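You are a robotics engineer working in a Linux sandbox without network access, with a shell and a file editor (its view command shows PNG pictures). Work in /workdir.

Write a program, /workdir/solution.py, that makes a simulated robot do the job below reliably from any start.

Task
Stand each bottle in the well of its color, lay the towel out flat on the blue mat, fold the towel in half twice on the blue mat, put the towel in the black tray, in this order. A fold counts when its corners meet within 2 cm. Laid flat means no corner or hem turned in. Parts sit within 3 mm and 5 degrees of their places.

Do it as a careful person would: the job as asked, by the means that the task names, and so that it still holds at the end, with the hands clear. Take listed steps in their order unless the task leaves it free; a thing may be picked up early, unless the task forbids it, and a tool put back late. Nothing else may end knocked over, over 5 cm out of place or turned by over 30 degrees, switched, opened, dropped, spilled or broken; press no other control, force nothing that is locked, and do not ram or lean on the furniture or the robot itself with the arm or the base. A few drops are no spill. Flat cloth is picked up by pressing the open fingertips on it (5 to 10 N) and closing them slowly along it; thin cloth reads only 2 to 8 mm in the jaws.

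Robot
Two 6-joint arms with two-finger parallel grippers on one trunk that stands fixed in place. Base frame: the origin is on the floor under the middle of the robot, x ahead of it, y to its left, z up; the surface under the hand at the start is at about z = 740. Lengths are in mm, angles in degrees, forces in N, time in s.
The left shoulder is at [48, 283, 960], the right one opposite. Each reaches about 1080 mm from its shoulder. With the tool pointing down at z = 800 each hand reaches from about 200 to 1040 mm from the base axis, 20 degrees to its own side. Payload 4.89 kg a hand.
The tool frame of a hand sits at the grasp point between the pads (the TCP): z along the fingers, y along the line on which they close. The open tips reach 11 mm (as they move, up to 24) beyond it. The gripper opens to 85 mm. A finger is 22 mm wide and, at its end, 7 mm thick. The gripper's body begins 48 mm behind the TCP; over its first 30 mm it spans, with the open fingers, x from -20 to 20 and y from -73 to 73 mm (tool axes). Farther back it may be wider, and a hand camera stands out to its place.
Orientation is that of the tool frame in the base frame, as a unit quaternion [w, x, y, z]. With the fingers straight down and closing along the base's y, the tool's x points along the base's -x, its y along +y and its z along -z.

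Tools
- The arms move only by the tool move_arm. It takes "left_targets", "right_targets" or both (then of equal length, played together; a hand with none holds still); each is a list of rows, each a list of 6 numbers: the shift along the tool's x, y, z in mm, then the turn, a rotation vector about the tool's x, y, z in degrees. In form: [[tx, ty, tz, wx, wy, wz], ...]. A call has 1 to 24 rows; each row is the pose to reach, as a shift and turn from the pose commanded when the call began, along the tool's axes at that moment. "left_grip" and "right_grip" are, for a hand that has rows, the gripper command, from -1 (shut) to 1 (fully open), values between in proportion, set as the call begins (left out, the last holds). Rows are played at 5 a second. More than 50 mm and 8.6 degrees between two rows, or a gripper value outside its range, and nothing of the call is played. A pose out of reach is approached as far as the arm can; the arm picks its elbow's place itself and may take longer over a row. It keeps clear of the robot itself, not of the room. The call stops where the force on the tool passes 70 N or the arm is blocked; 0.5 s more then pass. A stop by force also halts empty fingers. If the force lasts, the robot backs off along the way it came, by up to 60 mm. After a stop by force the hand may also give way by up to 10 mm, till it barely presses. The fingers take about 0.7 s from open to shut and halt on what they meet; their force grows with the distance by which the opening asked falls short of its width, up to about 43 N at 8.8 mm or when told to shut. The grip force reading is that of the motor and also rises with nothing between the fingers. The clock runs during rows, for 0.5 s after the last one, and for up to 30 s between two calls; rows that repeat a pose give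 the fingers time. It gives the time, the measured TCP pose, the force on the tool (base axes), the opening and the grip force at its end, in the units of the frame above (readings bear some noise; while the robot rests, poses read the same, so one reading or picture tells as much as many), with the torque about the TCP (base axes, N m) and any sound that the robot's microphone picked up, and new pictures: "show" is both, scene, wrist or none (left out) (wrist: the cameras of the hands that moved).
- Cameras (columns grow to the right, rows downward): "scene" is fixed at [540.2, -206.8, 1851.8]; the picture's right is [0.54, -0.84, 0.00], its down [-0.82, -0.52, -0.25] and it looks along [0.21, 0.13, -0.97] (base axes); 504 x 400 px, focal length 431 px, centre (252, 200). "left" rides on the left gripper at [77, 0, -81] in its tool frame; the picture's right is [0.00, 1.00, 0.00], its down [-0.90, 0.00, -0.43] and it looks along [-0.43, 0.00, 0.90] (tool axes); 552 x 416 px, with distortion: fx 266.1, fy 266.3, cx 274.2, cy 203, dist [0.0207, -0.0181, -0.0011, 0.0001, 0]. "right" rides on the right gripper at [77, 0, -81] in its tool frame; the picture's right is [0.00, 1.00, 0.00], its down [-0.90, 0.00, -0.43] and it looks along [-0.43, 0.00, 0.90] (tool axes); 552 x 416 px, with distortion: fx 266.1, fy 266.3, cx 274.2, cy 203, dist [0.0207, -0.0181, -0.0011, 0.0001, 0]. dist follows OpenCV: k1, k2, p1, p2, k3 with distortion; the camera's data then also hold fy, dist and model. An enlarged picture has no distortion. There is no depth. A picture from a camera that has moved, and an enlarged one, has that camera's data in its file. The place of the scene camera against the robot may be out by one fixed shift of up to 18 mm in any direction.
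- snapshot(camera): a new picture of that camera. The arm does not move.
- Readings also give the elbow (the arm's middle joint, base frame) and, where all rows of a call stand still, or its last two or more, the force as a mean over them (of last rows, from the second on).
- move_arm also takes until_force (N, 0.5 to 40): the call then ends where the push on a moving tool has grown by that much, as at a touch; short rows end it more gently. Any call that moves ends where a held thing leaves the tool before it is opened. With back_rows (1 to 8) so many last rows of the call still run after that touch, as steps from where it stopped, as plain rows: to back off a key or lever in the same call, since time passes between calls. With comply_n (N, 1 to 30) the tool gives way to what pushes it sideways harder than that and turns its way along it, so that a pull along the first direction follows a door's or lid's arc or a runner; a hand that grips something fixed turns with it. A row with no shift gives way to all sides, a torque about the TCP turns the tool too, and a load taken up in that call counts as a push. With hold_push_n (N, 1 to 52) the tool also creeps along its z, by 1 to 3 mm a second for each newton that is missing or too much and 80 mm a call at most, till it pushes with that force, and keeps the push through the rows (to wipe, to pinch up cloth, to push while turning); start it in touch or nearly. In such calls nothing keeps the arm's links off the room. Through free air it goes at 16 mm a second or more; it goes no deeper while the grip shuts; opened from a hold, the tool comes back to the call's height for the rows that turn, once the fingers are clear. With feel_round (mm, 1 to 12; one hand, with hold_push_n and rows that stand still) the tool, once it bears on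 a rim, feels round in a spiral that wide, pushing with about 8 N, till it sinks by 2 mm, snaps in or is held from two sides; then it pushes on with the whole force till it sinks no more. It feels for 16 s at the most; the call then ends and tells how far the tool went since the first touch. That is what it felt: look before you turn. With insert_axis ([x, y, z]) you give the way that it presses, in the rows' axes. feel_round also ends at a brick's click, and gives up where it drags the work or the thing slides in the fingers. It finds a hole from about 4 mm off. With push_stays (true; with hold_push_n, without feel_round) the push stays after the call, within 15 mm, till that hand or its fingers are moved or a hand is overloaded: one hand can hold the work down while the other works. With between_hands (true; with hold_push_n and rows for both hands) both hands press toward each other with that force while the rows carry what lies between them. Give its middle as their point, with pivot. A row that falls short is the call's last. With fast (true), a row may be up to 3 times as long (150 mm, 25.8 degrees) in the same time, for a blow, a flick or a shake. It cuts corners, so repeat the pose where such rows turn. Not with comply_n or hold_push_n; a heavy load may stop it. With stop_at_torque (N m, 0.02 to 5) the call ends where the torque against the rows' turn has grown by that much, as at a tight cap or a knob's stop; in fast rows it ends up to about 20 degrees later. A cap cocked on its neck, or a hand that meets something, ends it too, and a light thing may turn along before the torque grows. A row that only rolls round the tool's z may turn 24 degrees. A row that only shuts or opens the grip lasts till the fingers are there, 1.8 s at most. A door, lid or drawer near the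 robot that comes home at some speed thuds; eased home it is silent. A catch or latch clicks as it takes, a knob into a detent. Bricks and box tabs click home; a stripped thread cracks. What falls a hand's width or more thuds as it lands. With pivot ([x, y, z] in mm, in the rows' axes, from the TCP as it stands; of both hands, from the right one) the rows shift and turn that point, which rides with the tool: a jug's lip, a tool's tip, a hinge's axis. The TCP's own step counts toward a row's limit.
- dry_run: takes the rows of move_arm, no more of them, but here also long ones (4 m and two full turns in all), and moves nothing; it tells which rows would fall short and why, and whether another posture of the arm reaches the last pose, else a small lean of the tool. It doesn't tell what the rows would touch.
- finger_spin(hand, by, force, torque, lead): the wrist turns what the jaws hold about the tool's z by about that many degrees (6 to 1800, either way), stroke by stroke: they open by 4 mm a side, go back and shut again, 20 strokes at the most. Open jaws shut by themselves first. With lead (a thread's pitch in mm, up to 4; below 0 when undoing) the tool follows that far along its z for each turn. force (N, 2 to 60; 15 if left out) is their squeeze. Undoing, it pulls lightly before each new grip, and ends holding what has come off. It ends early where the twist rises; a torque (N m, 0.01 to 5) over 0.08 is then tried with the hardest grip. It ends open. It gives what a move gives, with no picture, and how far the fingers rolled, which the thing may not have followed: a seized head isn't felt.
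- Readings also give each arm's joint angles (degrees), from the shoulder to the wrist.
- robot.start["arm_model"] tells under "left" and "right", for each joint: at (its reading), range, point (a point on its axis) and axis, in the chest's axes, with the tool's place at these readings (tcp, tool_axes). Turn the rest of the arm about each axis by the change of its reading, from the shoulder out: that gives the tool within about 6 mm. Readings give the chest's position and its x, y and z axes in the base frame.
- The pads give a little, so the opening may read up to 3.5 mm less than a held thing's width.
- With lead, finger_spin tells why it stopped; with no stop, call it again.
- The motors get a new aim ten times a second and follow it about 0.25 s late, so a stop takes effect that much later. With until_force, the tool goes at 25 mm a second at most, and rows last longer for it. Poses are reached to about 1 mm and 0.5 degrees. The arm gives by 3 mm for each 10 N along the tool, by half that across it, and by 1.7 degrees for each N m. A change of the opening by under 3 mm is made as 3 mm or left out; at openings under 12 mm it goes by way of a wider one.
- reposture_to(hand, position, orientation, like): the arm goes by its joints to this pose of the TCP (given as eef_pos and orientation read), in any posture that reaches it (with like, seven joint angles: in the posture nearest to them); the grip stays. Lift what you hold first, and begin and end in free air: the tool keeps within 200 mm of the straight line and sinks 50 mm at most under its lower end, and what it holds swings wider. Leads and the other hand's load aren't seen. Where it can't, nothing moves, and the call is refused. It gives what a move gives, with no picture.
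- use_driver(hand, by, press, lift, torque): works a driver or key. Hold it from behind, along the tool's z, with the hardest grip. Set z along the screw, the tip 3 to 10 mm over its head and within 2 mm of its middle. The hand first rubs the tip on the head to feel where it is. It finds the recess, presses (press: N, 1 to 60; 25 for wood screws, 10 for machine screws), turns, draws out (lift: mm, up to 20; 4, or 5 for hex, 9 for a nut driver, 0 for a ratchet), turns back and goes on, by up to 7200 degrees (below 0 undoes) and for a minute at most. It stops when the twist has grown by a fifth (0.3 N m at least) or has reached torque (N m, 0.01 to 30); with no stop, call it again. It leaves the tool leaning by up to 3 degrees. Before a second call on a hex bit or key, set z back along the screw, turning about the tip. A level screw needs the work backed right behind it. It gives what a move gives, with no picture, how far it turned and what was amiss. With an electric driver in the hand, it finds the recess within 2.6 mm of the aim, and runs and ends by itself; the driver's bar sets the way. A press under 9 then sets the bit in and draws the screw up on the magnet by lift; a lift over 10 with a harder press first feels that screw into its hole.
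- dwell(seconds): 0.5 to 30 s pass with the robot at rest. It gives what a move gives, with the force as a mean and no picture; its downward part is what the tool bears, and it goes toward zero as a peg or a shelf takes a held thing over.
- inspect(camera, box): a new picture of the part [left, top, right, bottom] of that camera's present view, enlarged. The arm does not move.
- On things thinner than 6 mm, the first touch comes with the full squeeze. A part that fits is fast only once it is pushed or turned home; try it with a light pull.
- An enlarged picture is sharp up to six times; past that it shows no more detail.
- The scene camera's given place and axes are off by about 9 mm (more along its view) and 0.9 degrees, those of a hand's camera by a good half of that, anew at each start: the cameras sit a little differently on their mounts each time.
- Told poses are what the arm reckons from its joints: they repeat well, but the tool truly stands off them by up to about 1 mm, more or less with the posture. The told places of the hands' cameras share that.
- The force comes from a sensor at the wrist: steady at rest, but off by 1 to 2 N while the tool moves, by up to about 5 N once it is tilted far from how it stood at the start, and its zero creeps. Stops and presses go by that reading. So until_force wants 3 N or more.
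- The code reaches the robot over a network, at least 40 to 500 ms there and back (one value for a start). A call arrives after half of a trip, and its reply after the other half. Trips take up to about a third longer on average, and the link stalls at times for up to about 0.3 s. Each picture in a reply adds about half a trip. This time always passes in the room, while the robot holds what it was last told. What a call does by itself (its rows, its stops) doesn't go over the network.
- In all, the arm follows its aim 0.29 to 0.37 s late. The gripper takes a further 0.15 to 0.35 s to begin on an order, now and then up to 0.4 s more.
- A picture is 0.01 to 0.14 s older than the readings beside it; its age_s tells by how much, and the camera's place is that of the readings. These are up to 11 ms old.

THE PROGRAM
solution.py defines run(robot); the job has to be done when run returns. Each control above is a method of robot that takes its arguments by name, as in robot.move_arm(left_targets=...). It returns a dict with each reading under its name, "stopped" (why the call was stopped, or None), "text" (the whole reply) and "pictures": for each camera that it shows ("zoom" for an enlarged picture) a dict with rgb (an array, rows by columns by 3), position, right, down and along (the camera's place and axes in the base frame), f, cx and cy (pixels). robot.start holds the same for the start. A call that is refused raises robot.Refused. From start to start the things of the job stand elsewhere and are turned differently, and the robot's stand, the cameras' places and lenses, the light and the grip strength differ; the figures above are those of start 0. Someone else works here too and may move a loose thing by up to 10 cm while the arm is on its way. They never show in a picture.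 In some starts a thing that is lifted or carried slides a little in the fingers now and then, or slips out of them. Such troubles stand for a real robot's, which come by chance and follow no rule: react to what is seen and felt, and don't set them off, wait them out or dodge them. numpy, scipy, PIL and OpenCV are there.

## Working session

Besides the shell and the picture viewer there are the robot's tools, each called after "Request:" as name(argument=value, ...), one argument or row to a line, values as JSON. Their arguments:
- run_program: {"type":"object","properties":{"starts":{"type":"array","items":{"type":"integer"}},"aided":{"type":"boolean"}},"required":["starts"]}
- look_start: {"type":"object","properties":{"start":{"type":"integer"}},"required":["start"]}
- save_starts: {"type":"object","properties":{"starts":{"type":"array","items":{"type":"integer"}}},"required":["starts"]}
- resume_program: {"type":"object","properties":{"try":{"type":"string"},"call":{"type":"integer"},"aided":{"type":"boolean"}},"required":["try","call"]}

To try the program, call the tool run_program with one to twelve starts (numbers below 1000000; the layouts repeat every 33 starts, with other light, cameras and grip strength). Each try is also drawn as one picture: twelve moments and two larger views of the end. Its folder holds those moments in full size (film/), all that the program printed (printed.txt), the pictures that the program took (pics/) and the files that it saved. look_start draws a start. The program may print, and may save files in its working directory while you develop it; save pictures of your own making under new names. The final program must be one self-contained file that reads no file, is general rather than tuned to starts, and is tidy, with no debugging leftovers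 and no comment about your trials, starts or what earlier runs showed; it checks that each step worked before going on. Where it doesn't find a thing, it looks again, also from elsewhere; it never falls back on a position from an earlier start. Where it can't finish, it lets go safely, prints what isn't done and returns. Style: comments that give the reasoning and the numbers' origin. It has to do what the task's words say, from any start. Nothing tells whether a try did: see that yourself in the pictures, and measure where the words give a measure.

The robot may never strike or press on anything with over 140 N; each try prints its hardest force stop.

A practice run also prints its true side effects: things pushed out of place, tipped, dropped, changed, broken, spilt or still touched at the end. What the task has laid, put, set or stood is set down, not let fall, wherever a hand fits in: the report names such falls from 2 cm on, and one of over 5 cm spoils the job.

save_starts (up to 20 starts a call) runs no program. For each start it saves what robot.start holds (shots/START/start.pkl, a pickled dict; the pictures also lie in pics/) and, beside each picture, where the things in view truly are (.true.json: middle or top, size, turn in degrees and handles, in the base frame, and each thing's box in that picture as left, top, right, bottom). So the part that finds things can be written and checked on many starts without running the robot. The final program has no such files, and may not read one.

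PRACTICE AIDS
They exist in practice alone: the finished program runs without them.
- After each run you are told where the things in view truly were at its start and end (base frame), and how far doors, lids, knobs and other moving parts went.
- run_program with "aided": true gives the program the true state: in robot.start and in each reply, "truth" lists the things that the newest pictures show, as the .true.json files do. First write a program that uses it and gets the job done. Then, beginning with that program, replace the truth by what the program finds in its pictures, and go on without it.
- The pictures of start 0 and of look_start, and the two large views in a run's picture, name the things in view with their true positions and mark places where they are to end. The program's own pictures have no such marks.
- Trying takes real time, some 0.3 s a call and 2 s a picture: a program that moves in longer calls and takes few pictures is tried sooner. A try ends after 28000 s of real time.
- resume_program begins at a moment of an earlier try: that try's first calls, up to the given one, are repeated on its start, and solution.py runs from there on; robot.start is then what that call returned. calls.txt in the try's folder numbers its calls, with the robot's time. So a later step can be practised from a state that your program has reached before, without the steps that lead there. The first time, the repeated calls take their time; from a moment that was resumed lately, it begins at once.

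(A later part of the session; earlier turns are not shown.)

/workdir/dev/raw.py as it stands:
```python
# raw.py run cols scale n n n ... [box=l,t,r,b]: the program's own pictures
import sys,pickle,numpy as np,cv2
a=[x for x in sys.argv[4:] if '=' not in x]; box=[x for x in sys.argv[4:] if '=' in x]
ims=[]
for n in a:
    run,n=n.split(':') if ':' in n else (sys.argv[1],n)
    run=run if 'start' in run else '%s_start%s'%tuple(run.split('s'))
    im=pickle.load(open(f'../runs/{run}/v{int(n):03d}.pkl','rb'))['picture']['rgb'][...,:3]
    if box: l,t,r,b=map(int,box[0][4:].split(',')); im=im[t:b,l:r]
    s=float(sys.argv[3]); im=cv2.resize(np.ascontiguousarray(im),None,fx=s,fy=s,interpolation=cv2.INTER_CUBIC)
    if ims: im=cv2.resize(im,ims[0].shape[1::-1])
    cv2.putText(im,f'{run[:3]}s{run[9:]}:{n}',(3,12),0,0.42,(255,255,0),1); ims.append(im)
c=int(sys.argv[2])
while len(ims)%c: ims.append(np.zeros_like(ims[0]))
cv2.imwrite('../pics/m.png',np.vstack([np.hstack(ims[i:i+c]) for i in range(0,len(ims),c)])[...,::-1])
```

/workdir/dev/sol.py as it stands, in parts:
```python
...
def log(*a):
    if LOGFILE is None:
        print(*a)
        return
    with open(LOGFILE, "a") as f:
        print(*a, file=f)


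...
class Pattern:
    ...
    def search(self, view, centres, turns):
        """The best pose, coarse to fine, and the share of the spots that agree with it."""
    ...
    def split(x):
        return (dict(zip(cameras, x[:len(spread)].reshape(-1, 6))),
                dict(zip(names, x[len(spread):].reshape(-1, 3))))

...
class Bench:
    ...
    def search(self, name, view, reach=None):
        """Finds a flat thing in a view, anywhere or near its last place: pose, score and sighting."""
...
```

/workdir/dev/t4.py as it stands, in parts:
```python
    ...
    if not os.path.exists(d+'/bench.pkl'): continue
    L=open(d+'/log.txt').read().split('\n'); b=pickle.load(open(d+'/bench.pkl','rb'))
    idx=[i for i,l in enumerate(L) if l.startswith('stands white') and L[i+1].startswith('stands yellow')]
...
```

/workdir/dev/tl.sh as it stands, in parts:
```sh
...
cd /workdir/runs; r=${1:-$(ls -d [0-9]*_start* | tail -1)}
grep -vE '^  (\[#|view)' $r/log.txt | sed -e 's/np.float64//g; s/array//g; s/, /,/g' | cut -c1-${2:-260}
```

Request:
run_program(
  starts=[0,1,2,4,6,7,8,11,13,15,16,18],
  aided=true,
)

```text
start 0: the program ran to its end; ended at 856 s after 297 calls; force stops 0; side effects: none; picture: runs/082_start0/film.png
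truly, at the start (base frame, mm): color wheel caddy middle [679.0, -420.0, 758.0], turned 174.0 degrees; white squeeze bottle middle [763.0, 25.0, 798.0], turned 161.0 degrees; red squeeze bottle middle [891.0, -103.0, 798.0], turned -124.0 degrees; orange squeeze bottle middle [690.0, -121.0, 798.0], turned 110.0 degrees; yellow squeeze bottle middle [929.0, 96.0, 798.0], turned 71.0 degrees; green squeeze bottle middle [799.0, 85.0, 798.0], turned 108.0 degrees; blue squeeze bottle middle [785.0, -202.0, 798.0], turned -51.0 degrees; purple squeeze bottle middle [769.0, -78.0, 798.0], turned 33.0 degrees; towel middle [829.0, 377.0, 761.0], its own corners [[791.0, 335.0, 741.0], [929.0, 346.0, 754.0], [869.0, 404.0, 753.0], [686.0, 426.0, 741.0]], 27% lying open; blue mat top [815.0, -15.0, 742.0], turned -90.0 degrees; linen tray top [910.0, -429.0, 744.0], turned -101.0 degrees
truly, at the end (base frame, mm): color wheel caddy middle [679.0, -420.0, 758.0], turned 174.0 degrees; white squeeze bottle middle [679.0, -419.0, 804.0], turned 161.0 degrees; red squeeze bottle middle [647.0, -464.0, 804.0], turned -64.0 degrees; orange squeeze bottle middle [624.0, -415.0, 804.0], turned 110.0 degrees; yellow squeeze bottle middle [657.0, -370.0, 804.0], turned -29.0 degrees; green squeeze bottle middle [710.0, -376.0, 804.0], turned 88.0 degrees; blue squeeze bottle middle [734.0, -426.0, 804.0], turned -52.0 degrees; purple squeeze bottle middle [702.0, -471.0, 804.0], turned -12.0 degrees; towel middle [795.0, -10.0, 743.0], its own corners [[659.0, -214.0, 743.0], [939.0, -184.0, 766.0], [934.0, 197.0, 746.0], [639.0, 176.0, 745.0]], 100% lying open; blue mat top [815.0, -15.0, 742.0], turned -90.0 degrees; linen tray top [910.0, -429.0, 744.0], turned -101.0 degrees
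dev stop

start 1: the program ran to its end; ended at 747 s after 300 calls; force stops 0; side effects: none; picture: runs/082_start1/film.png
truly, at the start (base frame, mm): color wheel caddy middle [723.0, -368.0, 758.0], turned 89.0 degrees; white squeeze bottle middle [771.0, 6.0, 798.0], turned -98.0 degrees; red squeeze bottle middle [864.0, -176.0, 798.0], turned -167.0 degrees; orange squeeze bottle middle [879.0, 90.0, 798.0], turned -173.0 degrees; yellow squeeze bottle middle [725.0, -118.0, 798.0], turned -20.0 degrees; green squeeze bottle middle [675.0, -195.0, 798.0], turned -89.0 degrees; blue squeeze bottle middle [861.0, -99.0, 798.0], turned -84.0 degrees; purple squeeze bottle middle [785.0, -135.0, 798.0], turned 167.0 degrees; towel middle [798.0, 367.0, 760.0], its own corners [[776.0, 340.0, 741.0], [904.0, 348.0, 751.0], [845.0, 394.0, 756.0], [673.0, 427.0, 741.0]], 27% lying open; blue mat top [815.0, -15.0, 742.0], turned -90.0 degrees; linen tray top [944.0, -385.0, 744.0], turned -87.0 degrees
truly, at the end (base frame, mm): color wheel caddy middle [723.0, -368.0, 758.0], turned 89.0 degrees; white squeeze bottle middle [724.0, -368.0, 804.0], turned -98.0 degrees; red squeeze bottle middle [677.0, -341.0, 804.0], turned 173.0 degrees; orange squeeze bottle middle [723.0, -314.0, 804.0], turned 107.0 degrees; yellow squeeze bottle middle [771.0, -340.0, 804.0], turned -20.0 degrees; green squeeze bottle middle [770.0, -396.0, 804.0], turned -69.0 degrees; blue squeeze bottle middle [722.0, -423.0, 804.0], turned -144.0 degrees; purple squeeze bottle middle [675.0, -395.0, 804.0], turned -153.0 degrees; towel middle [950.0, -390.0, 748.0], its own corners [[896.0, -291.0, 751.0], [895.0, -287.0, 745.0], [892.0, -287.0, 747.0],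 [889.0, -288.0, 747.0]], 26% lying open; blue mat top [815.0, -15.0, 742.0], turned -90.0 degrees; linen tray top [944.0, -385.0, 744.0], turned -87.0 degrees
All done.

start 2: the program ran to its end; ended at 496 s after 204 calls; force stops 0; side effects: none; picture: runs/082_start2/film.png
truly, at the start (base frame, mm): color wheel caddy middle [690.0, -366.0, 758.0], turned 178.0 degrees; white squeeze bottle middle [859.0, -111.0, 798.0], turned 165.0 degrees; red squeeze bottle middle [760.0, -115.0, 798.0], turned 153.0 degrees; orange squeeze bottle middle [933.0, 46.0, 798.0], turned 43.0 degrees; yellow squeeze bottle middle [804.0, -26.0, 798.0], turned -64.0 degrees; green squeeze bottle middle [799.0, 82.0, 798.0], turned -109.0 degrees; blue squeeze bottle middle [729.0, 30.0, 798.0], turned 82.0 degrees; purple squeeze bottle middle [662.0, -106.0, 798.0], turned -164.0 degrees; towel middle [852.0, 342.0, 762.0], its own corners [[831.0, 327.0, 741.0], [929.0, 234.0, 758.0], [930.0, 335.0, 754.0], [761.0, 457.0, 741.0]], 27% lying open; blue mat top [815.0, -15.0, 742.0], turned -90.0 degrees; linen tray top [903.0, -422.0, 744.0], turned -94.0 degrees
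truly, at the end (base frame, mm): color wheel caddy middle [690.0, -366.0, 758.0], turned 178.0 degrees; white squeeze bottle middle [689.0, -366.0, 804.0], turned 165.0 degrees; red squeeze bottle middle [661.0, -412.0, 804.0], turned -142.0 degrees; orange squeeze bottle middle [636.0, -365.0, 804.0], turned 45.0 degrees; yellow squeeze bottle middle [664.0, -317.0, 804.0], turned -104.0 degrees; green squeeze bottle middle [719.0, -319.0, 804.0], turned -79.0 degrees; blue squeeze bottle middle [745.0, -368.0, 804.0], turned 82.0 degrees; purple squeeze bottle middle [717.0, -413.0, 804.0], turned 156.0 degrees; towel middle [918.0, -424.0, 749.0], its own corners [[885.0, -312.0, 745.0], [891.0, -338.0, 761.0], [882.0, -315.0, 749.0], [883.0, -311.0, 747.0]], 26% lying open; blue mat top [815.0, -15.0, 742.0], turned -90.0 degrees; linen tray top [903.0, -422.0, 744.0], turned -94.0 degrees
All done.

start 4: the program ran to its end; ended at 564 s after 223 calls; force stops 0; side effects: none; picture: runs/082_start4/film.png
truly, at the start (base frame, mm): color wheel caddy middle [693.0, -436.0, 758.0], turned 88.0 degrees; white squeeze bottle middle [701.0, -139.0, 798.0], turned 84.0 degrees; red squeeze bottle middle [766.0, 0.0, 798.0], turned -154.0 degrees; orange squeeze bottle middle [904.0, 131.0, 798.0], turned 166.0 degrees; yellow squeeze bottle middle [815.0, -135.0, 798.0], turned 47.0 degrees; green squeeze bottle middle [756.0, 160.0, 798.0], turned 78.0 degrees; blue squeeze bottle middle [678.0, 102.0, 798.0], turned -140.0 degrees; purple squeeze bottle middle [701.0, -197.0, 798.0], turned 146.0 degrees; towel middle [806.0, 361.0, 760.0], its own corners [[756.0, 321.0, 741.0], [879.0, 249.0, 758.0], [842.0, 353.0, 770.0], [731.0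, 487.0, 741.0]], 28% lying open; blue mat top [815.0, -15.0, 742.0], turned -90.0 degrees; linen tray top [954.0, -403.0, 744.0], turned -85.0 degrees; black tray middle [954.0, -403.0, 752.0], turned -85.0 degrees
truly, at the end (base frame, mm): color wheel caddy middle [693.0, -436.0, 758.0], turned 88.0 degrees; white squeeze bottle middle [694.0, -436.0, 804.0], turned 84.0 degrees; red squeeze bottle middle [647.0, -406.0, 804.0], turned -164.0 degrees; orange squeeze bottle middle [695.0, -380.0, 804.0], turned -144.0 degrees; yellow squeeze bottle middle [742.0, -409.0, 804.0], turned 47.0 degrees; green squeeze bottle middle [740.0, -466.0, 804.0], turned -12.0 degrees; blue squeeze bottle middle [691.0, -491.0, 804.0], turned -65.0 degrees; purple squeeze bottle middle [645.0, -461.0, 804.0], turned -180.0 degrees; towel middle [973.0, -411.0, 749.0], its own corners [[915.0, -308.0, 746.0], [912.0, -311.0, 748.0], [913.0, -312.0, 751.0], [919.0, -307.0, 745.0]], 25% lying open; blue mat top [815.0, -15.0, 742.0], turned -90.0 degrees; linen tray top [954.0, -403.0, 744.0], turned -85.0 degrees
All done.

start 6: the program ran to its end; ended at 863 s after 304 calls; force stops 0; side effects: none; picture: runs/082_start6/film.png
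truly, at the start (base frame, mm): color wheel caddy middle [690.0, -405.0, 758.0], turned 20.0 degrees; white squeeze bottle middle [710.0, 31.0, 798.0], turned -84.0 degrees; red squeeze bottle middle [873.0, -92.0, 798.0], turned -60.0 degrees; orange squeeze bottle middle [803.0, -39.0, 798.0], turned 178.0 degrees; yellow squeeze bottle middle [661.0, -163.0, 798.0], turned -113.0 degrees; green squeeze bottle middle [782.0, -185.0, 798.0], turned 141.0 degrees; blue squeeze bottle middle [910.0, -33.0, 798.0], turned -14.0 degrees; purple squeeze bottle middle [907.0, 31.0, 798.0], turned 125.0 degrees; towel middle [850.0, 327.0, 759.0], its own corners [[832.0, 312.0, 746.0], [934.0, 236.0, 760.0], [895.0, 340.0, 762.0], [785.0, 448.0, 741.0]], 28% lying open; blue mat top [815.0, -15.0, 742.0], turned -90.0 degrees; linen tray top [927.0, -408.0, 744.0], turned -86.0 degrees; black tray middle [927.0, -408.0, 752.0], turned -86.0 degrees
truly, at the end (base frame, mm): color wheel caddy middle [690.0, -405.0, 758.0], turned 20.0 degrees; white squeeze bottle middle [691.0, -405.0, 804.0], turned -84.0 degrees; red squeeze bottle middle [701.0, -351.0, 804.0], turned -130.0 degrees; orange squeeze bottle middle [742.0, -386.0, 804.0], turned -162.0 degrees; yellow squeeze bottle middle [733.0, -441.0, 804.0], turned -118.0 degrees; green squeeze bottle middle [681.0, -459.0, 804.0], turned 151.0 degrees; blue squeeze bottle middle [639.0, -424.0, 804.0], turned 11.0 degrees; purple squeeze bottle middle [649.0, -370.0, 804.0], turned 54.0 degrees; towel middle [716.0, -3.0, 744.0], its own corners [[566.0, -93.0, 739.0], [859.0, -95.0, 746.0], [870.0, -97.0, 750.0], [573.0, -98.0, 742.0]], 51% lying open; blue mat top [815.0, -15.0, 742.0], turned -90.0 degrees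; linen tray top [927.0, -408.0, 744.0], turned -86.0 degrees
dev stop

start 7: the program ran to its end; ended at 1127 s after 452 calls; force stops 0; side effects: none; picture: runs/082_start7/film.png
truly, at the start (base frame, mm): color wheel caddy middle [698.0, -274.0, 758.0], turned 5.0 degrees; white squeeze bottle middle [829.0, -21.0, 798.0], turned -14.0 degrees; red squeeze bottle middle [792.0, 219.0, 798.0], turned -25.0 degrees; orange squeeze bottle middle [881.0, 89.0, 798.0], turned -19.0 degrees; yellow squeeze bottle middle [742.0, -77.0, 798.0], turned 162.0 degrees; green squeeze bottle middle [715.0, 33.0, 798.0], turned -51.0 degrees; blue squeeze bottle middle [897.0, -123.0, 798.0], turned -82.0 degrees; purple squeeze bottle middle [898.0, 180.0, 798.0], turned 145.0 degrees; towel middle [839.0, 439.0, 760.0], its own corners [[813.0, 428.0, 741.0], [897.0, 342.0, 753.0], [871.0, 454.0, 755.0], [743.0, 556.0, 741.0]], 27% lying open; blue mat top [815.0, 35.0, 742.0], turned -90.0 degrees; linen tray top [928.0, -374.0, 744.0], turned -80.0 degrees
truly, at the end (base frame, mm): color wheel caddy middle [698.0, -274.0, 758.0], turned 5.0 degrees; white squeeze bottle middle [698.0, -274.0, 804.0], turned -14.0 degrees; red squeeze bottle middle [721.0, -224.0, 804.0], turned 30.0 degrees; orange squeeze bottle middle [753.0, -269.0, 804.0], turned -4.0 degrees; yellow squeeze bottle middle [730.0, -318.0, 804.0], turned 126.0 degrees; green squeeze bottle middle [673.0, -323.0, 804.0], turned -6.0 degrees; blue squeeze bottle middle [643.0, -278.0, 804.0], turned -72.0 degrees; purple squeeze bottle middle [666.0, -229.0, 804.0], turned 101.0 degrees; towel middle [650.0, 49.0, 731.0], its own corners [[580.0, -125.0, 648.0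], [765.0, -126.0, 771.0], [774.0, 256.0, 748.0], [539.0, 180.0, 694.0]], 70% lying open; blue mat top [815.0, 35.0, 742.0], turned -90.0 degrees; linen tray top [928.0, -374.0, 744.0], turned -80.0 degrees
dev stop

start 8: the program ran to its end; ended at 1312 s after 482 calls; force stops 0; side effects: none; picture: runs/082_start8/film.png
truly, at the start (base frame, mm): color wheel caddy middle [691.0, -313.0, 758.0], turned 72.0 degrees; white squeeze bottle middle [777.0, 51.0, 798.0], turned -9.0 degrees; red squeeze bottle middle [745.0, -79.0, 798.0], turned 143.0 degrees; orange squeeze bottle middle [740.0, -11.0, 798.0], turned -87.0 degrees; yellow squeeze bottle middle [810.0, -14.0, 798.0], turned 105.0 degrees; green squeeze bottle middle [704.0, 158.0, 798.0], turned 130.0 degrees; blue squeeze bottle middle [938.0, -6.0, 798.0], turned -38.0 degrees; purple squeeze bottle middle [859.0, -101.0, 798.0], turned 75.0 degrees; towel middle [764.0, 382.0, 762.0], its own corners [[719.0, 348.0, 741.0], [842.0, 291.0, 761.0], [876.0, 458.0, 741.0], [688.0, 482.0, 741.0]], 27% lying open; blue mat top [815.0, 35.0, 742.0], turned -90.0 degrees; linen tray top [944.0, -333.0, 744.0], turned -88.0 degrees
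truly, at the end (base frame, mm): color wheel caddy middle [691.0, -313.0, 758.0], turned 72.0 degrees; white squeeze bottle middle [690.0, -313.0, 804.0], turned -6.0 degrees; red squeeze bottle middle [654.0, -272.0, 804.0], turned 153.0 degrees; orange squeeze bottle middle [707.0, -261.0, 804.0], turned -102.0 degrees; yellow squeeze bottle middle [744.0, -300.0, 804.0], turned -78.0 degrees; green squeeze bottle middle [728.0, -352.0, 804.0], turned 115.0 degrees; blue squeeze bottle middle [675.0, -365.0, 804.0], turned 42.0 degrees; purple squeeze bottle middle [637.0, -324.0, 804.0], turned 95.0 degrees; towel middle [663.0, 49.0, 733.0], its own corners [[807.0, 240.0, 747.0], [543.0, 236.0, 689.0], [572.0, -140.0, 666.0], [791.0, -154.0, 752.0]], 81% lying open; blue mat top [815.0, 35.0, 742.0], turned -90.0 degrees; linen tray top [944.0, -333.0, 744.0], turned -88.0 degrees
dev stop

start 11: the program ran to its end; ended at 821 s after 297 calls; force stops 0; side effects: none; picture: runs/082_start11/film.png
truly, at the start (base frame, mm): color wheel caddy middle [702.0, -361.0, 758.0], turned 177.0 degrees; white squeeze bottle middle [962.0, -4.0, 798.0], turned 103.0 degrees; red squeeze bottle middle [921.0, -77.0, 798.0], turned 145.0 degrees; orange squeeze bottle middle [737.0, -36.0, 798.0], turned -82.0 degrees; yellow squeeze bottle middle [744.0, -187.0, 798.0], turned -107.0 degrees; green squeeze bottle middle [833.0, 16.0, 798.0], turned 41.0 degrees; blue squeeze bottle middle [846.0, 98.0, 798.0], turned -76.0 degrees; purple squeeze bottle middle [665.0, -50.0, 798.0], turned -145.0 degrees; towel middle [840.0, 364.0, 763.0], its own corners [[789.0, 339.0, 741.0], [916.0, 265.0, 760.0], [915.0, 353.0, 753.0], [754.0,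 469.0, 742.0]], 25% lying open; blue mat top [815.0, -15.0, 742.0], turned -90.0 degrees; linen tray top [925.0, -419.0, 744.0], turned -87.0 degrees; black tray middle [925.0, -419.0, 752.0], turned -87.0 degrees
truly, at the end (base frame, mm): color wheel caddy middle [703.0, -361.0, 758.0], turned 177.0 degrees; white squeeze bottle middle [704.0, -360.0, 804.0], turned 103.0 degrees; red squeeze bottle middle [673.0, -407.0, 804.0], turned -140.0 degrees; orange squeeze bottle middle [648.0, -358.0, 804.0], turned -82.0 degrees; yellow squeeze bottle middle [678.0, -313.0, 804.0], turned -138.0 degrees; green squeeze bottle middle [733.0, -315.0, 804.0], turned 16.0 degrees; blue squeeze bottle middle [757.0, -364.0, 804.0], turned 104.0 degrees; purple squeeze bottle middle [728.0, -410.0, 804.0], turned 176.0 degrees; towel middle [938.0, -431.0, 749.0], its own corners [[882.0, -328.0, 746.0], [876.0, -331.0, 747.0], [879.0, -334.0, 750.0], [884.0, -327.0, 745.0]], 26% lying open; blue mat top [815.0, -15.0, 742.0], turned -90.0 degrees; linen tray top [925.0, -419.0, 744.0], turned -87.0 degrees
All done.

start 13: the program ran to its end; ended at 514 s after 193 calls; force stops 0; side effects: none; picture: runs/082_start13/film.png
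truly, at the start (base frame, mm): color wheel caddy middle [715.0, -364.0, 758.0], turned -87.0 degrees; white squeeze bottle middle [792.0, 119.0, 798.0], turned 56.0 degrees; red squeeze bottle middle [926.0, -163.0, 798.0], turned -82.0 degrees; orange squeeze bottle middle [667.0, -130.0, 798.0], turned 169.0 degrees; yellow squeeze bottle middle [863.0, -182.0, 798.0], turned 123.0 degrees; green squeeze bottle middle [731.0, -86.0, 798.0], turned -28.0 degrees; blue squeeze bottle middle [804.0, -134.0, 798.0], turned 7.0 degrees; purple squeeze bottle middle [816.0, -29.0, 798.0], turned -48.0 degrees; towel middle [821.0, 361.0, 760.0], its own corners [[782.0, 351.0, 741.0], [885.0, 255.0, 755.0], [876.0, 363.0, 761.0], [720.0, 483.0, 741.0]], 29% lying open; blue mat top [815.0, -15.0, 742.0], turned -90.0 degrees; linen tray top [949.0, -397.0, 744.0], turned -96.0 degrees; black tray middle [949.0, -397.0, 752.0], turned -96.0 degrees
truly, at the end (base frame, mm): color wheel caddy middle [715.0, -364.0, 758.0], turned -87.0 degrees; white squeeze bottle middle [716.0, -364.0, 804.0], turned 56.0 degrees; red squeeze bottle middle [763.0, -389.0, 804.0], turned -92.0 degrees; orange squeeze bottle middle [717.0, -418.0, 804.0], turned 114.0 degrees; yellow squeeze bottle middle [669.0, -393.0, 804.0], turned 123.0 degrees; green squeeze bottle middle [666.0, -339.0, 804.0], turned -18.0 degrees; blue squeeze bottle middle [712.0, -308.0, 804.0], turned -48.0 degrees; purple squeeze bottle middle [760.0, -334.0, 804.0], turned -18.0 degrees; towel middle [961.0, -402.0, 752.0], its own corners [[915.0, -297.0, 748.0], [918.0, -298.0, 747.0], [919.0, -300.0, 745.0], [928.0, -318.0, 762.0]], 25% lying open; blue mat top [815.0, -15.0, 742.0], turned -90.0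 degrees; linen tray top [949.0, -397.0, 744.0], turned -96.0 degrees
All done.

start 15: the program ran to its end; ended at 978 s after 351 calls; force stops 0; side effects: none; picture: runs/082_start15/film.png
truly, at the start (base frame, mm): color wheel caddy middle [689.0, -491.0, 758.0], turned -17.0 degrees; white squeeze bottle middle [935.0, 58.0, 798.0], turned -138.0 degrees; red squeeze bottle middle [748.0, -98.0, 798.0], turned 79.0 degrees; orange squeeze bottle middle [776.0, -244.0, 798.0], turned 31.0 degrees; yellow squeeze bottle middle [937.0, -70.0, 798.0], turned -105.0 degrees; green squeeze bottle middle [755.0, -33.0, 798.0], turned 124.0 degrees; blue squeeze bottle middle [841.0, -158.0, 798.0], turned 6.0 degrees; purple squeeze bottle middle [704.0, -219.0, 798.0], turned -121.0 degrees; towel middle [793.0, 231.0, 761.0], its own corners [[757.0, 220.0, 741.0], [837.0, 129.0, 758.0], [813.0, 228.0, 781.0], [686.0, 361.0, 741.0]], 27% lying open; blue mat top [815.0, -115.0, 742.0], turned -90.0 degrees; linen tray top [929.0, -516.0, 744.0], turned -98.0 degrees
truly, at the end (base frame, mm): color wheel caddy middle [689.0, -491.0, 758.0], turned -17.0 degrees; white squeeze bottle middle [689.0, -491.0, 804.0], turned -138.0 degrees; red squeeze bottle middle [729.0, -455.0, 804.0], turned 109.0 degrees; orange squeeze bottle middle [742.0, -506.0, 804.0], turned 31.0 degrees; yellow squeeze bottle middle [700.0, -544.0, 804.0], turned -159.0 degrees; green squeeze bottle middle [650.0, -528.0, 804.0], turned 133.0 degrees; blue squeeze bottle middle [636.0, -475.0, 804.0], turned 5.0 degrees; purple squeeze bottle middle [677.0, -437.0, 804.0], turned -166.0 degrees; towel middle [787.0, -100.0, 744.0], its own corners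 [[941.0, 83.0, 743.0], [648.0, 97.0, 752.0], [639.0, -293.0, 743.0], [932.0, -296.0, 743.0]], 96% lying open; blue mat top [815.0, -115.0, 742.0], turned -90.0 degrees; linen tray top [929.0, -516.0, 744.0], turned -98.0 degrees
dev stop

start 16: the program ran to its end; ended at 959 s after 323 calls; force stops 0; side effects: none; picture: runs/082_start16/film.png
truly, at the start (base frame, mm): color wheel caddy middle [729.0, -442.0, 758.0], turned -90.0 degrees; white squeeze bottle middle [996.0, -112.0, 798.0], turned 75.0 degrees; red squeeze bottle middle [828.0, -176.0, 798.0], turned -143.0 degrees; orange squeeze bottle middle [994.0, -16.0, 798.0], turned 44.0 degrees; yellow squeeze bottle middle [826.0, -254.0, 798.0], turned -26.0 degrees; green squeeze bottle middle [866.0, -10.0, 798.0], turned 103.0 degrees; blue squeeze bottle middle [736.0, -224.0, 798.0], turned 85.0 degrees; purple squeeze bottle middle [801.0, -33.0, 798.0], turned -113.0 degrees; towel middle [834.0, 264.0, 761.0], its own corners [[810.0, 246.0, 741.0], [941.0, 220.0, 749.0], [877.0, 280.0, 756.0], [722.0, 354.0, 741.0]], 28% lying open; blue mat top [865.0, -115.0, 742.0], turned -90.0 degrees; linen tray top [939.0, -528.0, 744.0], turned -90.0 degrees; black tray middle [939.0, -528.0, 752.0], turned -90.0 degrees
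truly, at the end (base frame, mm): color wheel caddy middle [729.0, -442.0, 758.0], turned -90.0 degrees; white squeeze bottle middle [728.0, -442.0, 804.0], turned 85.0 degrees; red squeeze bottle middle [776.0, -470.0, 804.0], turned -143.0 degrees; orange squeeze bottle middle [729.0, -497.0, 804.0], turned -71.0 degrees; yellow squeeze bottle middle [681.0, -469.0, 804.0], turned -26.0 degrees; green squeeze bottle middle [682.0, -415.0, 804.0], turned 128.0 degrees; blue squeeze bottle middle [730.0, -386.0, 804.0], turned 24.0 degrees; purple squeeze bottle middle [776.0, -414.0, 804.0], turned -83.0 degrees; towel middle [704.0, -102.0, 731.0], its own corners [[800.0, -292.0, 743.0], [625.0, -267.0, 635.0], [627.0, 111.0, 708.0], [872.0, 51.0, 758.0]], 71% lying open; blue mat top [865.0, -115.0, 742.0], turned -90.0 degrees; linen tray top [939.0, -528.0, 744.0], turned -90.0 degrees
dev stop

start 18: the program ran to its end; ended at 1931 s after 641 calls; force stops 0; side effects: drop towel on the floor; picture: runs/082_start18/film.png
truly, at the start (base frame, mm): color wheel caddy middle [682.0, -268.0, 758.0], turned -85.0 degrees; white squeeze bottle middle [747.0, 177.0, 798.0], turned -100.0 degrees; red squeeze bottle middle [765.0, -109.0, 798.0], turned 121.0 degrees; orange squeeze bottle middle [954.0, 92.0, 798.0], turned -2.0 degrees; yellow squeeze bottle middle [788.0, -33.0, 798.0], turned 102.0 degrees; green squeeze bottle middle [891.0, 210.0, 798.0], turned -88.0 degrees; blue squeeze bottle middle [675.0, 37.0, 798.0], turned 89.0 degrees; purple squeeze bottle middle [743.0, 109.0, 798.0], turned -56.0 degrees; towel middle [853.0, 465.0, 760.0], its own corners [[814.0, 443.0, 741.0], [929.0, 367.0, 748.0], [933.0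, 464.0, 763.0], [804.0, 564.0, 741.0]], 28% lying open; blue mat top [815.0, 85.0, 742.0], turned -90.0 degrees; linen tray top [937.0, -294.0, 744.0], turned -97.0 degrees
truly, at the end (base frame, mm): color wheel caddy middle [682.0, -268.0, 758.0], turned -85.0 degrees; white squeeze bottle middle [682.0, -268.0, 804.0], turned -100.0 degrees; red squeeze bottle middle [731.0, -291.0, 804.0], turned 121.0 degrees; orange squeeze bottle middle [687.0, -323.0, 804.0], turned -66.0 degrees; yellow squeeze bottle middle [636.0, -300.0, 804.0], turned 102.0 degrees; green squeeze bottle middle [632.0, -245.0, 804.0], turned -83.0 degrees; blue squeeze bottle middle [677.0, -215.0, 804.0], turned 14.0 degrees; purple squeeze bottle middle [728.0, -236.0, 804.0], turned -31.0 degrees; towel middle [566.0, -73.0, 15.0], its own corners [[367.0, -90.0, 4.0], [622.0, -137.0, 10.0], [666.0, -114.0, 1.0], [599.0, -141.0, 1.0]], 32% lying open; blue mat top [815.0, 85.0, 742.0], turned -90.0 degrees; linen tray top [937.0, -294.0, 744.0], turned -97.0 degrees
Giving up: too many tries
Not done: lay the towel flat; fold the towel in half; fold it a second time; put it in the tray
```

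```bash
cd /workdir/dev; cat > ss.py <<'E'
# ss.py RUN [starts]: one line a step
import sys,re,glob,json
run=sys.argv[1]; S=sys.argv[2:]
for d in sorted(glob.glob(f'../runs/{run}_start*'),key=lambda d:int(d.split('start')[1])):
    s=d.split('start')[1]
    if S and s not in S: continue
    out=[]
    for l in open(d+'/log.txt'):
        if l.startswith('== step'): out.append('\n  '+l[8:].strip().replace('fold the towel in half','F1').replace('fold it a second time','F2').replace('put it in the tray','TRAY')+':')
        elif l.startswith('SPOILED'): out.append('!'+l[8:60].strip()+'!')
        elif l.startswith('T #') and ' look ' in l:
            m=re.search(r'(\[\[.*?\]\]) ([\d.]+) ([\d.]+) d01 (\d+) d23 (\d+) d03 (\d+) d12 (\d+) max (\d+) (v\d+) area ([\d.]+)',l)
            if m:
                c=json.loads(m[1]); g=m.groups()
                out.append(f'({g[8]} o{g[1]} a{g[9][:4]} zc{max(p[2] for p in c)-742}'+(f' d{g[5]}/{g[6]} m{g[7]}' if int(g[7])<330 else '')+')')
            else: out.append('('+' '.join(re.search(r'(v\d+) area ([\d.]+)',l).groups())+')')
    print('s'+s,' '.join(out)[:2600])
E
python3 ss.py 082 0 1 2 4 6 11 13 15
```

```text
s0 (v38 o0.27 a0.26 zc12 d139/83 m256) 
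  open #77: (v41 o0.37 a0.35 zc59) (v44 o0.51 a0.49 zc17) (v47 o0.4 a0.45 zc30) (v50 o0.75 a0.67 zc1) 
  draw #138: (v54 o1.0 a1.00 zc15) 
  lay #147: (v58 o0.79 a0.71 zc1) 
  draw #163: (v62 o1.0 a1.00 zc8) 
  lay #171: (v66 o0.79 a0.72 zc1) 
  draw #187: (v70 o1.0 a1.00 zc8) 
  open #195: (v73 o0.41 a0.39 zc30) (v76 o0.47 a0.51 zc25) (v79 o0.75 a0.66 zc24) 
  draw #238: (v83 o0.99 a0.98 zc24) 
  lay #247: (v87 o0.78 a0.71 zc24) 
  draw #263: (v91 o1.0 a1.00 zc24) 
  lay #272: (v95 o0.79 a0.72 zc24) 
  draw #288: (v99 o1.0 a1.01 zc24) 
  open #297:
s1 (v36 o0.27 a0.26 zc14 d135/75 m244) 
  open #71: (v39 o0.5 a0.59 zc50) !the towel slipped from the fingers! (v42 o0.33 a0.31 zc35) 
  open #100: !stopped in row 24 (left hand): the held thing left t! (v45 o0.2 a0.20 zc47 d37/84 m163) 
  open #116: (v48 o0.42 a0.40 zc1) (v51 o0.34 a0.32 zc7) (v54 o0.45 a0.53 zc7) !the fingers closed on nothing! (v57 o0.43 a0.43 zc9) 
  open #176: (v60 o0.48 a0.55 zc10) (v63 o0.34 a0.33 zc24) (v66 o0.52 a0.51 zc3) (v69 o0.76 a0.68 zc20) 
  draw #235: (v73 o1.0 a0.99 zc12) 
  F1 #244: (v77 o0.5 a0.45 zc7 d14/8 m299) 
  F2 #263: (v81 o0.26 a0.25 zc8 d9/6 m12) 
  TRAY #277: (v86 o0.26 a0.26 zc9 d9/4 m9)
s2 (v38 o0.27 a0.26 zc16 d148/101 m280) 
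  open #80: (v41 o0.4 a0.37 zc31) (v44 o0.42 a0.41 zc22) (v47 o0.46 a0.42 zc14) (v50 o0.75 a0.66 zc2) 
  draw #138: (v54 o1.0 a1.00 zc6) 
  F1 #147: (v58 o0.51 a0.47 zc10 d2/24 m293) 
  F2 #166: (v62 o0.27 a0.24 zc18 d1/26 m33) 
  TRAY #180: (v67 o0.26 a0.26 zc19 d3/27 m31)
s4 (v38 o0.28 a0.27 zc28 d168/111 m281) 
  open #85: !the fingers closed on nothing! (v42 o0.3 a0.29 zc28 d175/127 m294) 
  open #98: (v45 o0.41 a0.49 zc23) (v48 o0.49 a0.54 zc8) (v51 o0.5 a0.48 zc8) (v54 o0.77 a0.68 zc3) 
  draw #156: (v58 o1.0 a1.01 zc4) 
  F1 #165: (v62 o0.51 a0.46 zc2 d5/5 m299) 
  F2 #184: (v66 o0.26 a0.24 zc8 d5/5 m11) 
  TRAY #198: (v71 o0.25 a0.26 zc9 d4/3 m10)
s6 (v36 o0.28 a0.27 zc20 d144/111 m260) 
  open #70: (v39 o0.34 a0.31 zc59) (v43 o0.41 a0.38 zc3) (v46 o0.27 a0.23 zc26 d289/279 m289) (v49 o0.37 a0.34 zc22) (v52 o0.48 a0.44 zc13) (v55 o0.73 a0.64 zc1) 
  draw #161: (v59 o1.0 a0.99 zc1) 
  F1 #170: (v63 o0.52 a0.45 zc9 d7/10 m299) 
  F2 #189: !the towel has been moved! (v67 o0.52 a0.45 zc9 d7/10 m299) 
  F2 #194: !the towel has been moved! (v71 o0.52 a0.45 zc9 d7/10 m299) 
  F2 #198: !the towel has been moved! (v75 o0.52 a0.45 zc9 d7/10 m299) 
  open #202: (v78 o0.33 a0.31 zc28 d211/60 m255) (v81 o0.38 a0.35 zc18) (v84 o0.43 a0.39 zc14) (v87 o0.72 a0.63 zc1) 
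  draw #261: (v91 o0.99 a0.98 zc6) 
  F1 #270: (v95 o0.51 a0.45 zc8 d9/12 m304) 
  F2 #289: !the towel has been moved! (v99 o0.51 a0.45 zc8 d9/12 m304) 
  F2 #294: !the towel has been moved! (v103 o0.51 a0.45 zc8 d9/12 m304) 
  F2 #299: !the towel has been moved! (v107 o0.51 a0.45 zc8 d9/12 m304) 
  open #304:
s11 (v38 o0.25 a0.24 zc18 d135/88 m261) 
  open #78: (v41 o0.4 a0.48 zc5) (v44 o0.43 a0.50 zc31) (v47 o0.49 a0.48 zc26) (v50 o0.76 a0.67 zc2) 
  draw #136: (v54 o1.0 a1.00 zc8) 
  lay #145: (v58 o0.79 a0.71 zc1) 
  draw #161: (v62 o1.0 a1.01 zc1) 
  F1 #169: (v66 o0.54 a0.49 zc2 d33/47 m326) 
  open #188: (v69 o0.42 a0.48 zc35) (v72 o0.52 a0.49 zc32) (v75 o0.78 a0.70 zc3) 
  draw #231: (v79 o1.0 a1.00 zc2) 
  F1 #239: (v83 o0.5 a0.46 zc4 d4/9 m300) 
  F2 #258: (v87 o0.26 a0.24 zc6 d3/7 m13) 
  TRAY #272: (v92 o0.26 a0.26 zc8 d2/5 m10)
s13 (v36 o0.29 a0.29 zc19 d146/109 m282) 
  open #69: (v39 o0.38 a0.47 zc38) (v42 o0.43 a0.42 zc33) (v45 o0.72 a0.72 zc34) !no free corner shows! (v47 o0.74 a0.73 zc23) 
  lay #113: (v51 o0.77 a0.70 zc10) 
  draw #129: (v55 o1.0 a1.00 zc7) 
  F1 #137: (v59 o0.51 a0.46 zc4 d28/4 m297) 
  F2 #156: (v63 o0.26 a0.25 zc18 d31/2 m33) 
  TRAY #170: (v68 o0.25 a0.26 zc20 d28/3 m28)
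s15 (v53 o0.27 a0.26 zc39 d158/104 m277) 
  open #112: (v56 o0.45 a0.44 zc3) (v59 o0.51 a0.38 zc1) (v62 o0.77 a0.68 zc1) 
  draw #155: (v66 o0.83 a0.74 zc1) 
  draw #163: (v70 o1.0 a1.00 zc4) 
  F1 #171: (v74 o0.52 a0.47 zc2 d5/6 m299) 
  F2 #190: !the towel has been moved! (v78 o0.52 a0.47 zc2 d5/6 m299) 
  F2 #195: !the towel has been moved! (v82 o0.52 a0.47 zc2 d5/6 m299) 
  F2 #199: !the towel has been moved! (v85 o0.52 a0.47 zc2 d5/6 m299) 
  open #203: (v88 o0.3 a0.29 zc25 d89/109 m225) (v91 o0.42 a0.41 zc11) (v94 o0.51 a0.39 zc16) !stopped in row 3 (right hand): the held thing left t! (v97 o0.56 a0.52 zc15) 
  open #260: (v100 o0.31 a0.29 zc19) (v103 o0.42 a0.38 zc18) (v107 o0.48 a0.40 zc12) (v111 o0.84 a0.74 zc1) 
  draw #318: (v115 o0.99 a0.98 zc18) 
  lay #326: (v119 o0.78 a0.69 zc1) 
  draw #342: (v123 o0.96 a0.93 zc10) 
  lay #351:
```

```bash
cd /workdir/dev; python3 ss.py 082 7 8 16 18 | cut -c1-420
```

```text
s7 (v40 o0.27 a0.27 zc13 d146/115 m264) 
  open #94: (v43 o0.41 a0.42 zc44) (v46 o0.44 a0.45 zc6) (v49 o0.5 a0.47 zc1) (v52 o0.79 a0.70 zc1) 
  draw #153: (v56 o0.99 a0.99 zc2) 
  F1 #161: (v60 o0.52 a0.47 zc2 d37/16 m312) 
  open #180: (v63 o0.33 a0.34 zc27 d162/37 m162) (v66 o0.43 a0.47 zc47) (v69 o0.46 a0.43 zc41) (v72 o0.77 a0.67 zc1) 
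  draw #238: (v76 o0.98 a0.97 zc12) 
  lay #247: (v80 o0.81 a0.72 zc1) 
  draw #263: (v84 o0.99 a0.99 zc12) 
  F1 #271: (v88 o0.52 a0.47 zc15 d40/17 m311) 
  open #290: (v91 o0.33 a0.34 zc31 d117/53 m185) (v94 o0.49 a0.55 zc4) !the towel slipped from the fingers! (v97 o0.3 a0.28 zc3) 
  open #334: !stopped in row 20 (left hand): the held thing left t! (v100 o0.16 a0.15 zc20 d134/48 m166) 
  open #350: (v103 o0.17 a0.18 zc31 d133/69 m147) (v106 o0.48 a0.49 zc20) !stopped in row 3 (right hand): the held thing left t! (v109 o0.48 a0.48 zc17) 
  open #392: (v112 o0.27 a0.29 zc11 d177/109 m283) (v115 o0.44 a0.48 zc8) (v118 o0.44 a0.41 zc30) (v121 o0.7 a0.62 zc29) 
  draw #452:
s8 (v94 o0.27 a0.27 zc19 d138/172 m246) 
  open #152: (v97 o0.38 a0.36 zc7) !the fingers closed on nothing! (v100 o0.39 a0.36 zc5) 
  open #177: (v103 o0.51 a0.50 zc11) (v106 o0.51 a0.52 zc9) (v109 o0.77 a0.70 zc2) 
  draw #220: (v113 o1.0 a0.99 zc8) 
  F1 #228: (v117 o0.53 a0.48 zc6 d40/20 m314) 
  open #247: (v120 o0.33 a0.31 zc52 d172/71 m211) (v123 o0.29 a0.27 zc43) (v126 o0.45 a0.44 zc11) (v129 o0.45 a0.47 zc12) (v132 o0.3 a0.18 zc4) 
  open #320: (v135 o0.34 a0.31 zc14) (v138 o0.49 a0.51 zc14) (v141 o0.66 a0.57 zc14) 
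  draw #363: (v145 o0.77 a0.68 zc14) 
  draw #372: (v149 o0.97 a0.95 zc13) 
  lay #381: (v153 o0.8 a0.72 zc14) 
  draw #397: (v157 o1.0 a1.00 zc14) 
  F1 #405: (v161 o0.53 a0.49 zc18 d34/40 m320) 
  open #424: (v164 o0.33 a0.32 zc32 d56/117 m235) (v167 o0.49 a0.49 zc2) (v170 o0.5 a0.53 zc7) (v173 o0.81 a0.72 zc10) 
  draw #482:
s16 (v40 o0.28 a0.28 zc14 d139/88 m257) 
  open #86: (v43 o0.28 a0.29 zc29 d168/161 m260) (v46 o0.38 a0.37 zc1) (v49 o0.41 a0.39 zc13) (v52 o0.48 a0.57 zc8) (v55 o0.79 a0.71 zc1) 
  draw #160: (v59 o0.98 a0.98 zc1) 
  lay #168: (v63 o0.74 a0.64 zc4) 
  draw #184: (v67 o1.0 a1.00 zc3) 
  F1 #193: !stopped in row 4 (left hand): the held thing left th! (v71 o0.9 a1.10 zc3) 
  draw #216: !the hand did not get to the towel! (v77 o0.9 a0.88 zc3) 
  lay #220: (v81 o0.8 a0.72 zc4) 
  draw #236: (v85 o1.0 a1.00 zc3) 
  F1 #244: (v89 o0.54 a0.48 zc2 d28/43 m322) 
  open #263: (v92 o0.47 a0.46 zc17) (v96 o0.51 a0.59 zc14) (v99 o0.63 a0.54 zc15) 
  draw #306: (v103 o0.66 a0.57 zc15) 
  draw #314: (v107 o0.71 a0.62 zc16) 
  lay #323:
s18 (v40 o0.28 a0.27 zc21 d121/98 m233) 
  open #95: (v43 o0.38 a0.37 zc28) !the fingers closed on nothing! (v47 o0.42 a0.40 zc20) 
  open #124: (v50 o0.41 a0.40 zc4) (v53 o0.5 a0.43 zc10) !the towel was not found! !the towel was not found! !the towel was not found! !the towel was not found! !the towel was not found! !the towel was not found! !the towel was not found! !the towel was not found! !the towel was not found! !the towel was not found! !the towel was not found! !the towel was not found! !the towel was not found! !the towel was not found!
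```

```bash
cd /workdir/dev; sed -n '/== step open #124/,/SPOILED/p' ../runs/082_start18/log.txt | grep -v "hold_push" | sed -e 's/np.float64//g; s/array//g; s/, /,/g; s/ e\[[^]]*\]//g' | cut -c1-250 | tail -32; python3 raw.py 082s18 3 0.75 47 50 53 54 55 56
```

```text
span 426.3699867600795 stopped in row 11 (left hand): the force on the tool changed by as much as was asked; the commanded pose now lies on the row's line,as far along as the tool got
expected 368.0
  [#147 414.1s/588] L[665.7 389.9 783.6] F[ 0.7 -2.5  1.1] w2.8 R[667.4 -38.7 783.3] F[0.5 1.7 1. ] w2.5  
  view 52 scene
  view 53 scene
T #149 look [[668,-57,751],[843,51,743],[719,422,749],[805,307,752]] 0.5 779.0 d01 206 d23 144 d03 389 d12 391 max 482 v53 area 0.435 open 0.81 [725.5 217.7   8.4] [184.4 407.1] [ 84.6 150.4] [179.1 398.9] [(727,12,0.2),(844,52,1.0),(807,308,1.0),(71
choices [((1.73),'right',([844.1, 52.2])),((1.4),'left',([807.3,308.4]))]
  [#150 417.2s/597] R[667.2 -38.9 782.4] F[ 0.3 -1.1  0.5] w44.8 {'right_grip': 0.06} 
  [#151 419.1s/602] R[666.4 -39.5 852.9] F[ 0.3 -0.5 -0.1] w44.8  
  [#152 422.1s/611] R[809.9  53.3 835.1] F[-0.3 -0.3  0.1] w48.0 {'right_grip': 0.13} 
  view 54 right
near look right [844.1  52.2] 1.0 -> (([842.4, 50.2]),95,1.0)
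  [#153 424.3s/617] R[807.8  52.9 767.2] F[ 0.1 -0.7  0.4] w48.0  
  [#159 441.6s/690] L[ 774.7  324.2 1069.2] F[-0.3 -0.2 -0.1] w2.5 R[ 773.5  -15.5 1067. ] F[ 0.3 -0.9 -0.5] w2.8  
  [#160 444.5s/705] L[ 775.4  355.9 1069.7] F[ 0.1 -2.2  0.3] w2.5 R[ 774.4  -47.3 1068.3] F[0.7 1.1 0.1] w2.8 {'until_force': 3.5} ["stopped in row 11 (left hand): the force on the tool changed by as much as was asked; the commanded pose now lies on
span 394.5687167210555 stopped in row 11 (left hand): the force on the tool changed by as much as was asked; the commanded pose now lies on the row's line,as far along as the tool got
expected 368.0
  [#161 447.4s/722] L[ 881.4  295.1 1070.3] F[-0.9 -0.4  0.6] w2.5 R[ 877.1 -102.6 1068.3] F[ 0.7 -0.1  0.2] w2.8  
  [#162 452.7s/753] L[558.6 292.8 784.5] F[ 0.6 -0.7  0.5] w2.5 R[ 558.5 -100.4  785.6] F[ 0.5 -0.2  0. ] w2.8  
  [#163 454.6s/766] L[558.7 292.8 784.5] F[ 0.4 -0.1  0.9] w29.5 R[ 558.1 -100.7  785.4] F[ 0.  -1.2  0.3] w30.0 {'left_grip': -0.29,'right_grip': -0.29} 
  [#164 456.6s/770] L[558.2 292.7 854.2] F[-0.1  0.2  0.3] w29.5 R[ 557.9 -100.6  855.1] F[ 0.3 -0.5 -0.1] w30.0  
  [#165 461.1s/774] L[ 469.8  520.1 1000.9] F[ 0.3 -0.4  0.7] w29.5 R[ 471.5 -520.1 1001.5] F[-0.2 -0.6  0.7] w30.0  
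  view 55 scene
  view 56 scene
  [#168 467.3s/783] L[ 816.2   88.1 1057.6] F[-0.4  0.2  0.6] w85.2 {'left_grip': 1.0} 
  view 57 left
  [#169 471.5s/789] L[ 824.7  464.7 1060.8] F[-0.1 -1.   0.2] w85.2 {'left_grip': 1.0} 
  view 58 left
  [#170 475.3s/793] L[470.1 519.6 999.3] F[ 0.7 -0.4  0.8] w85.2  
  [#171 480.1s/799] R[ 824.4 -295.2 1058.8] F[ 0.  -0.8  0.5] w85.2 {'right_grip': 1.0} 
  view 59 right
SPOILED the towel was not found
```

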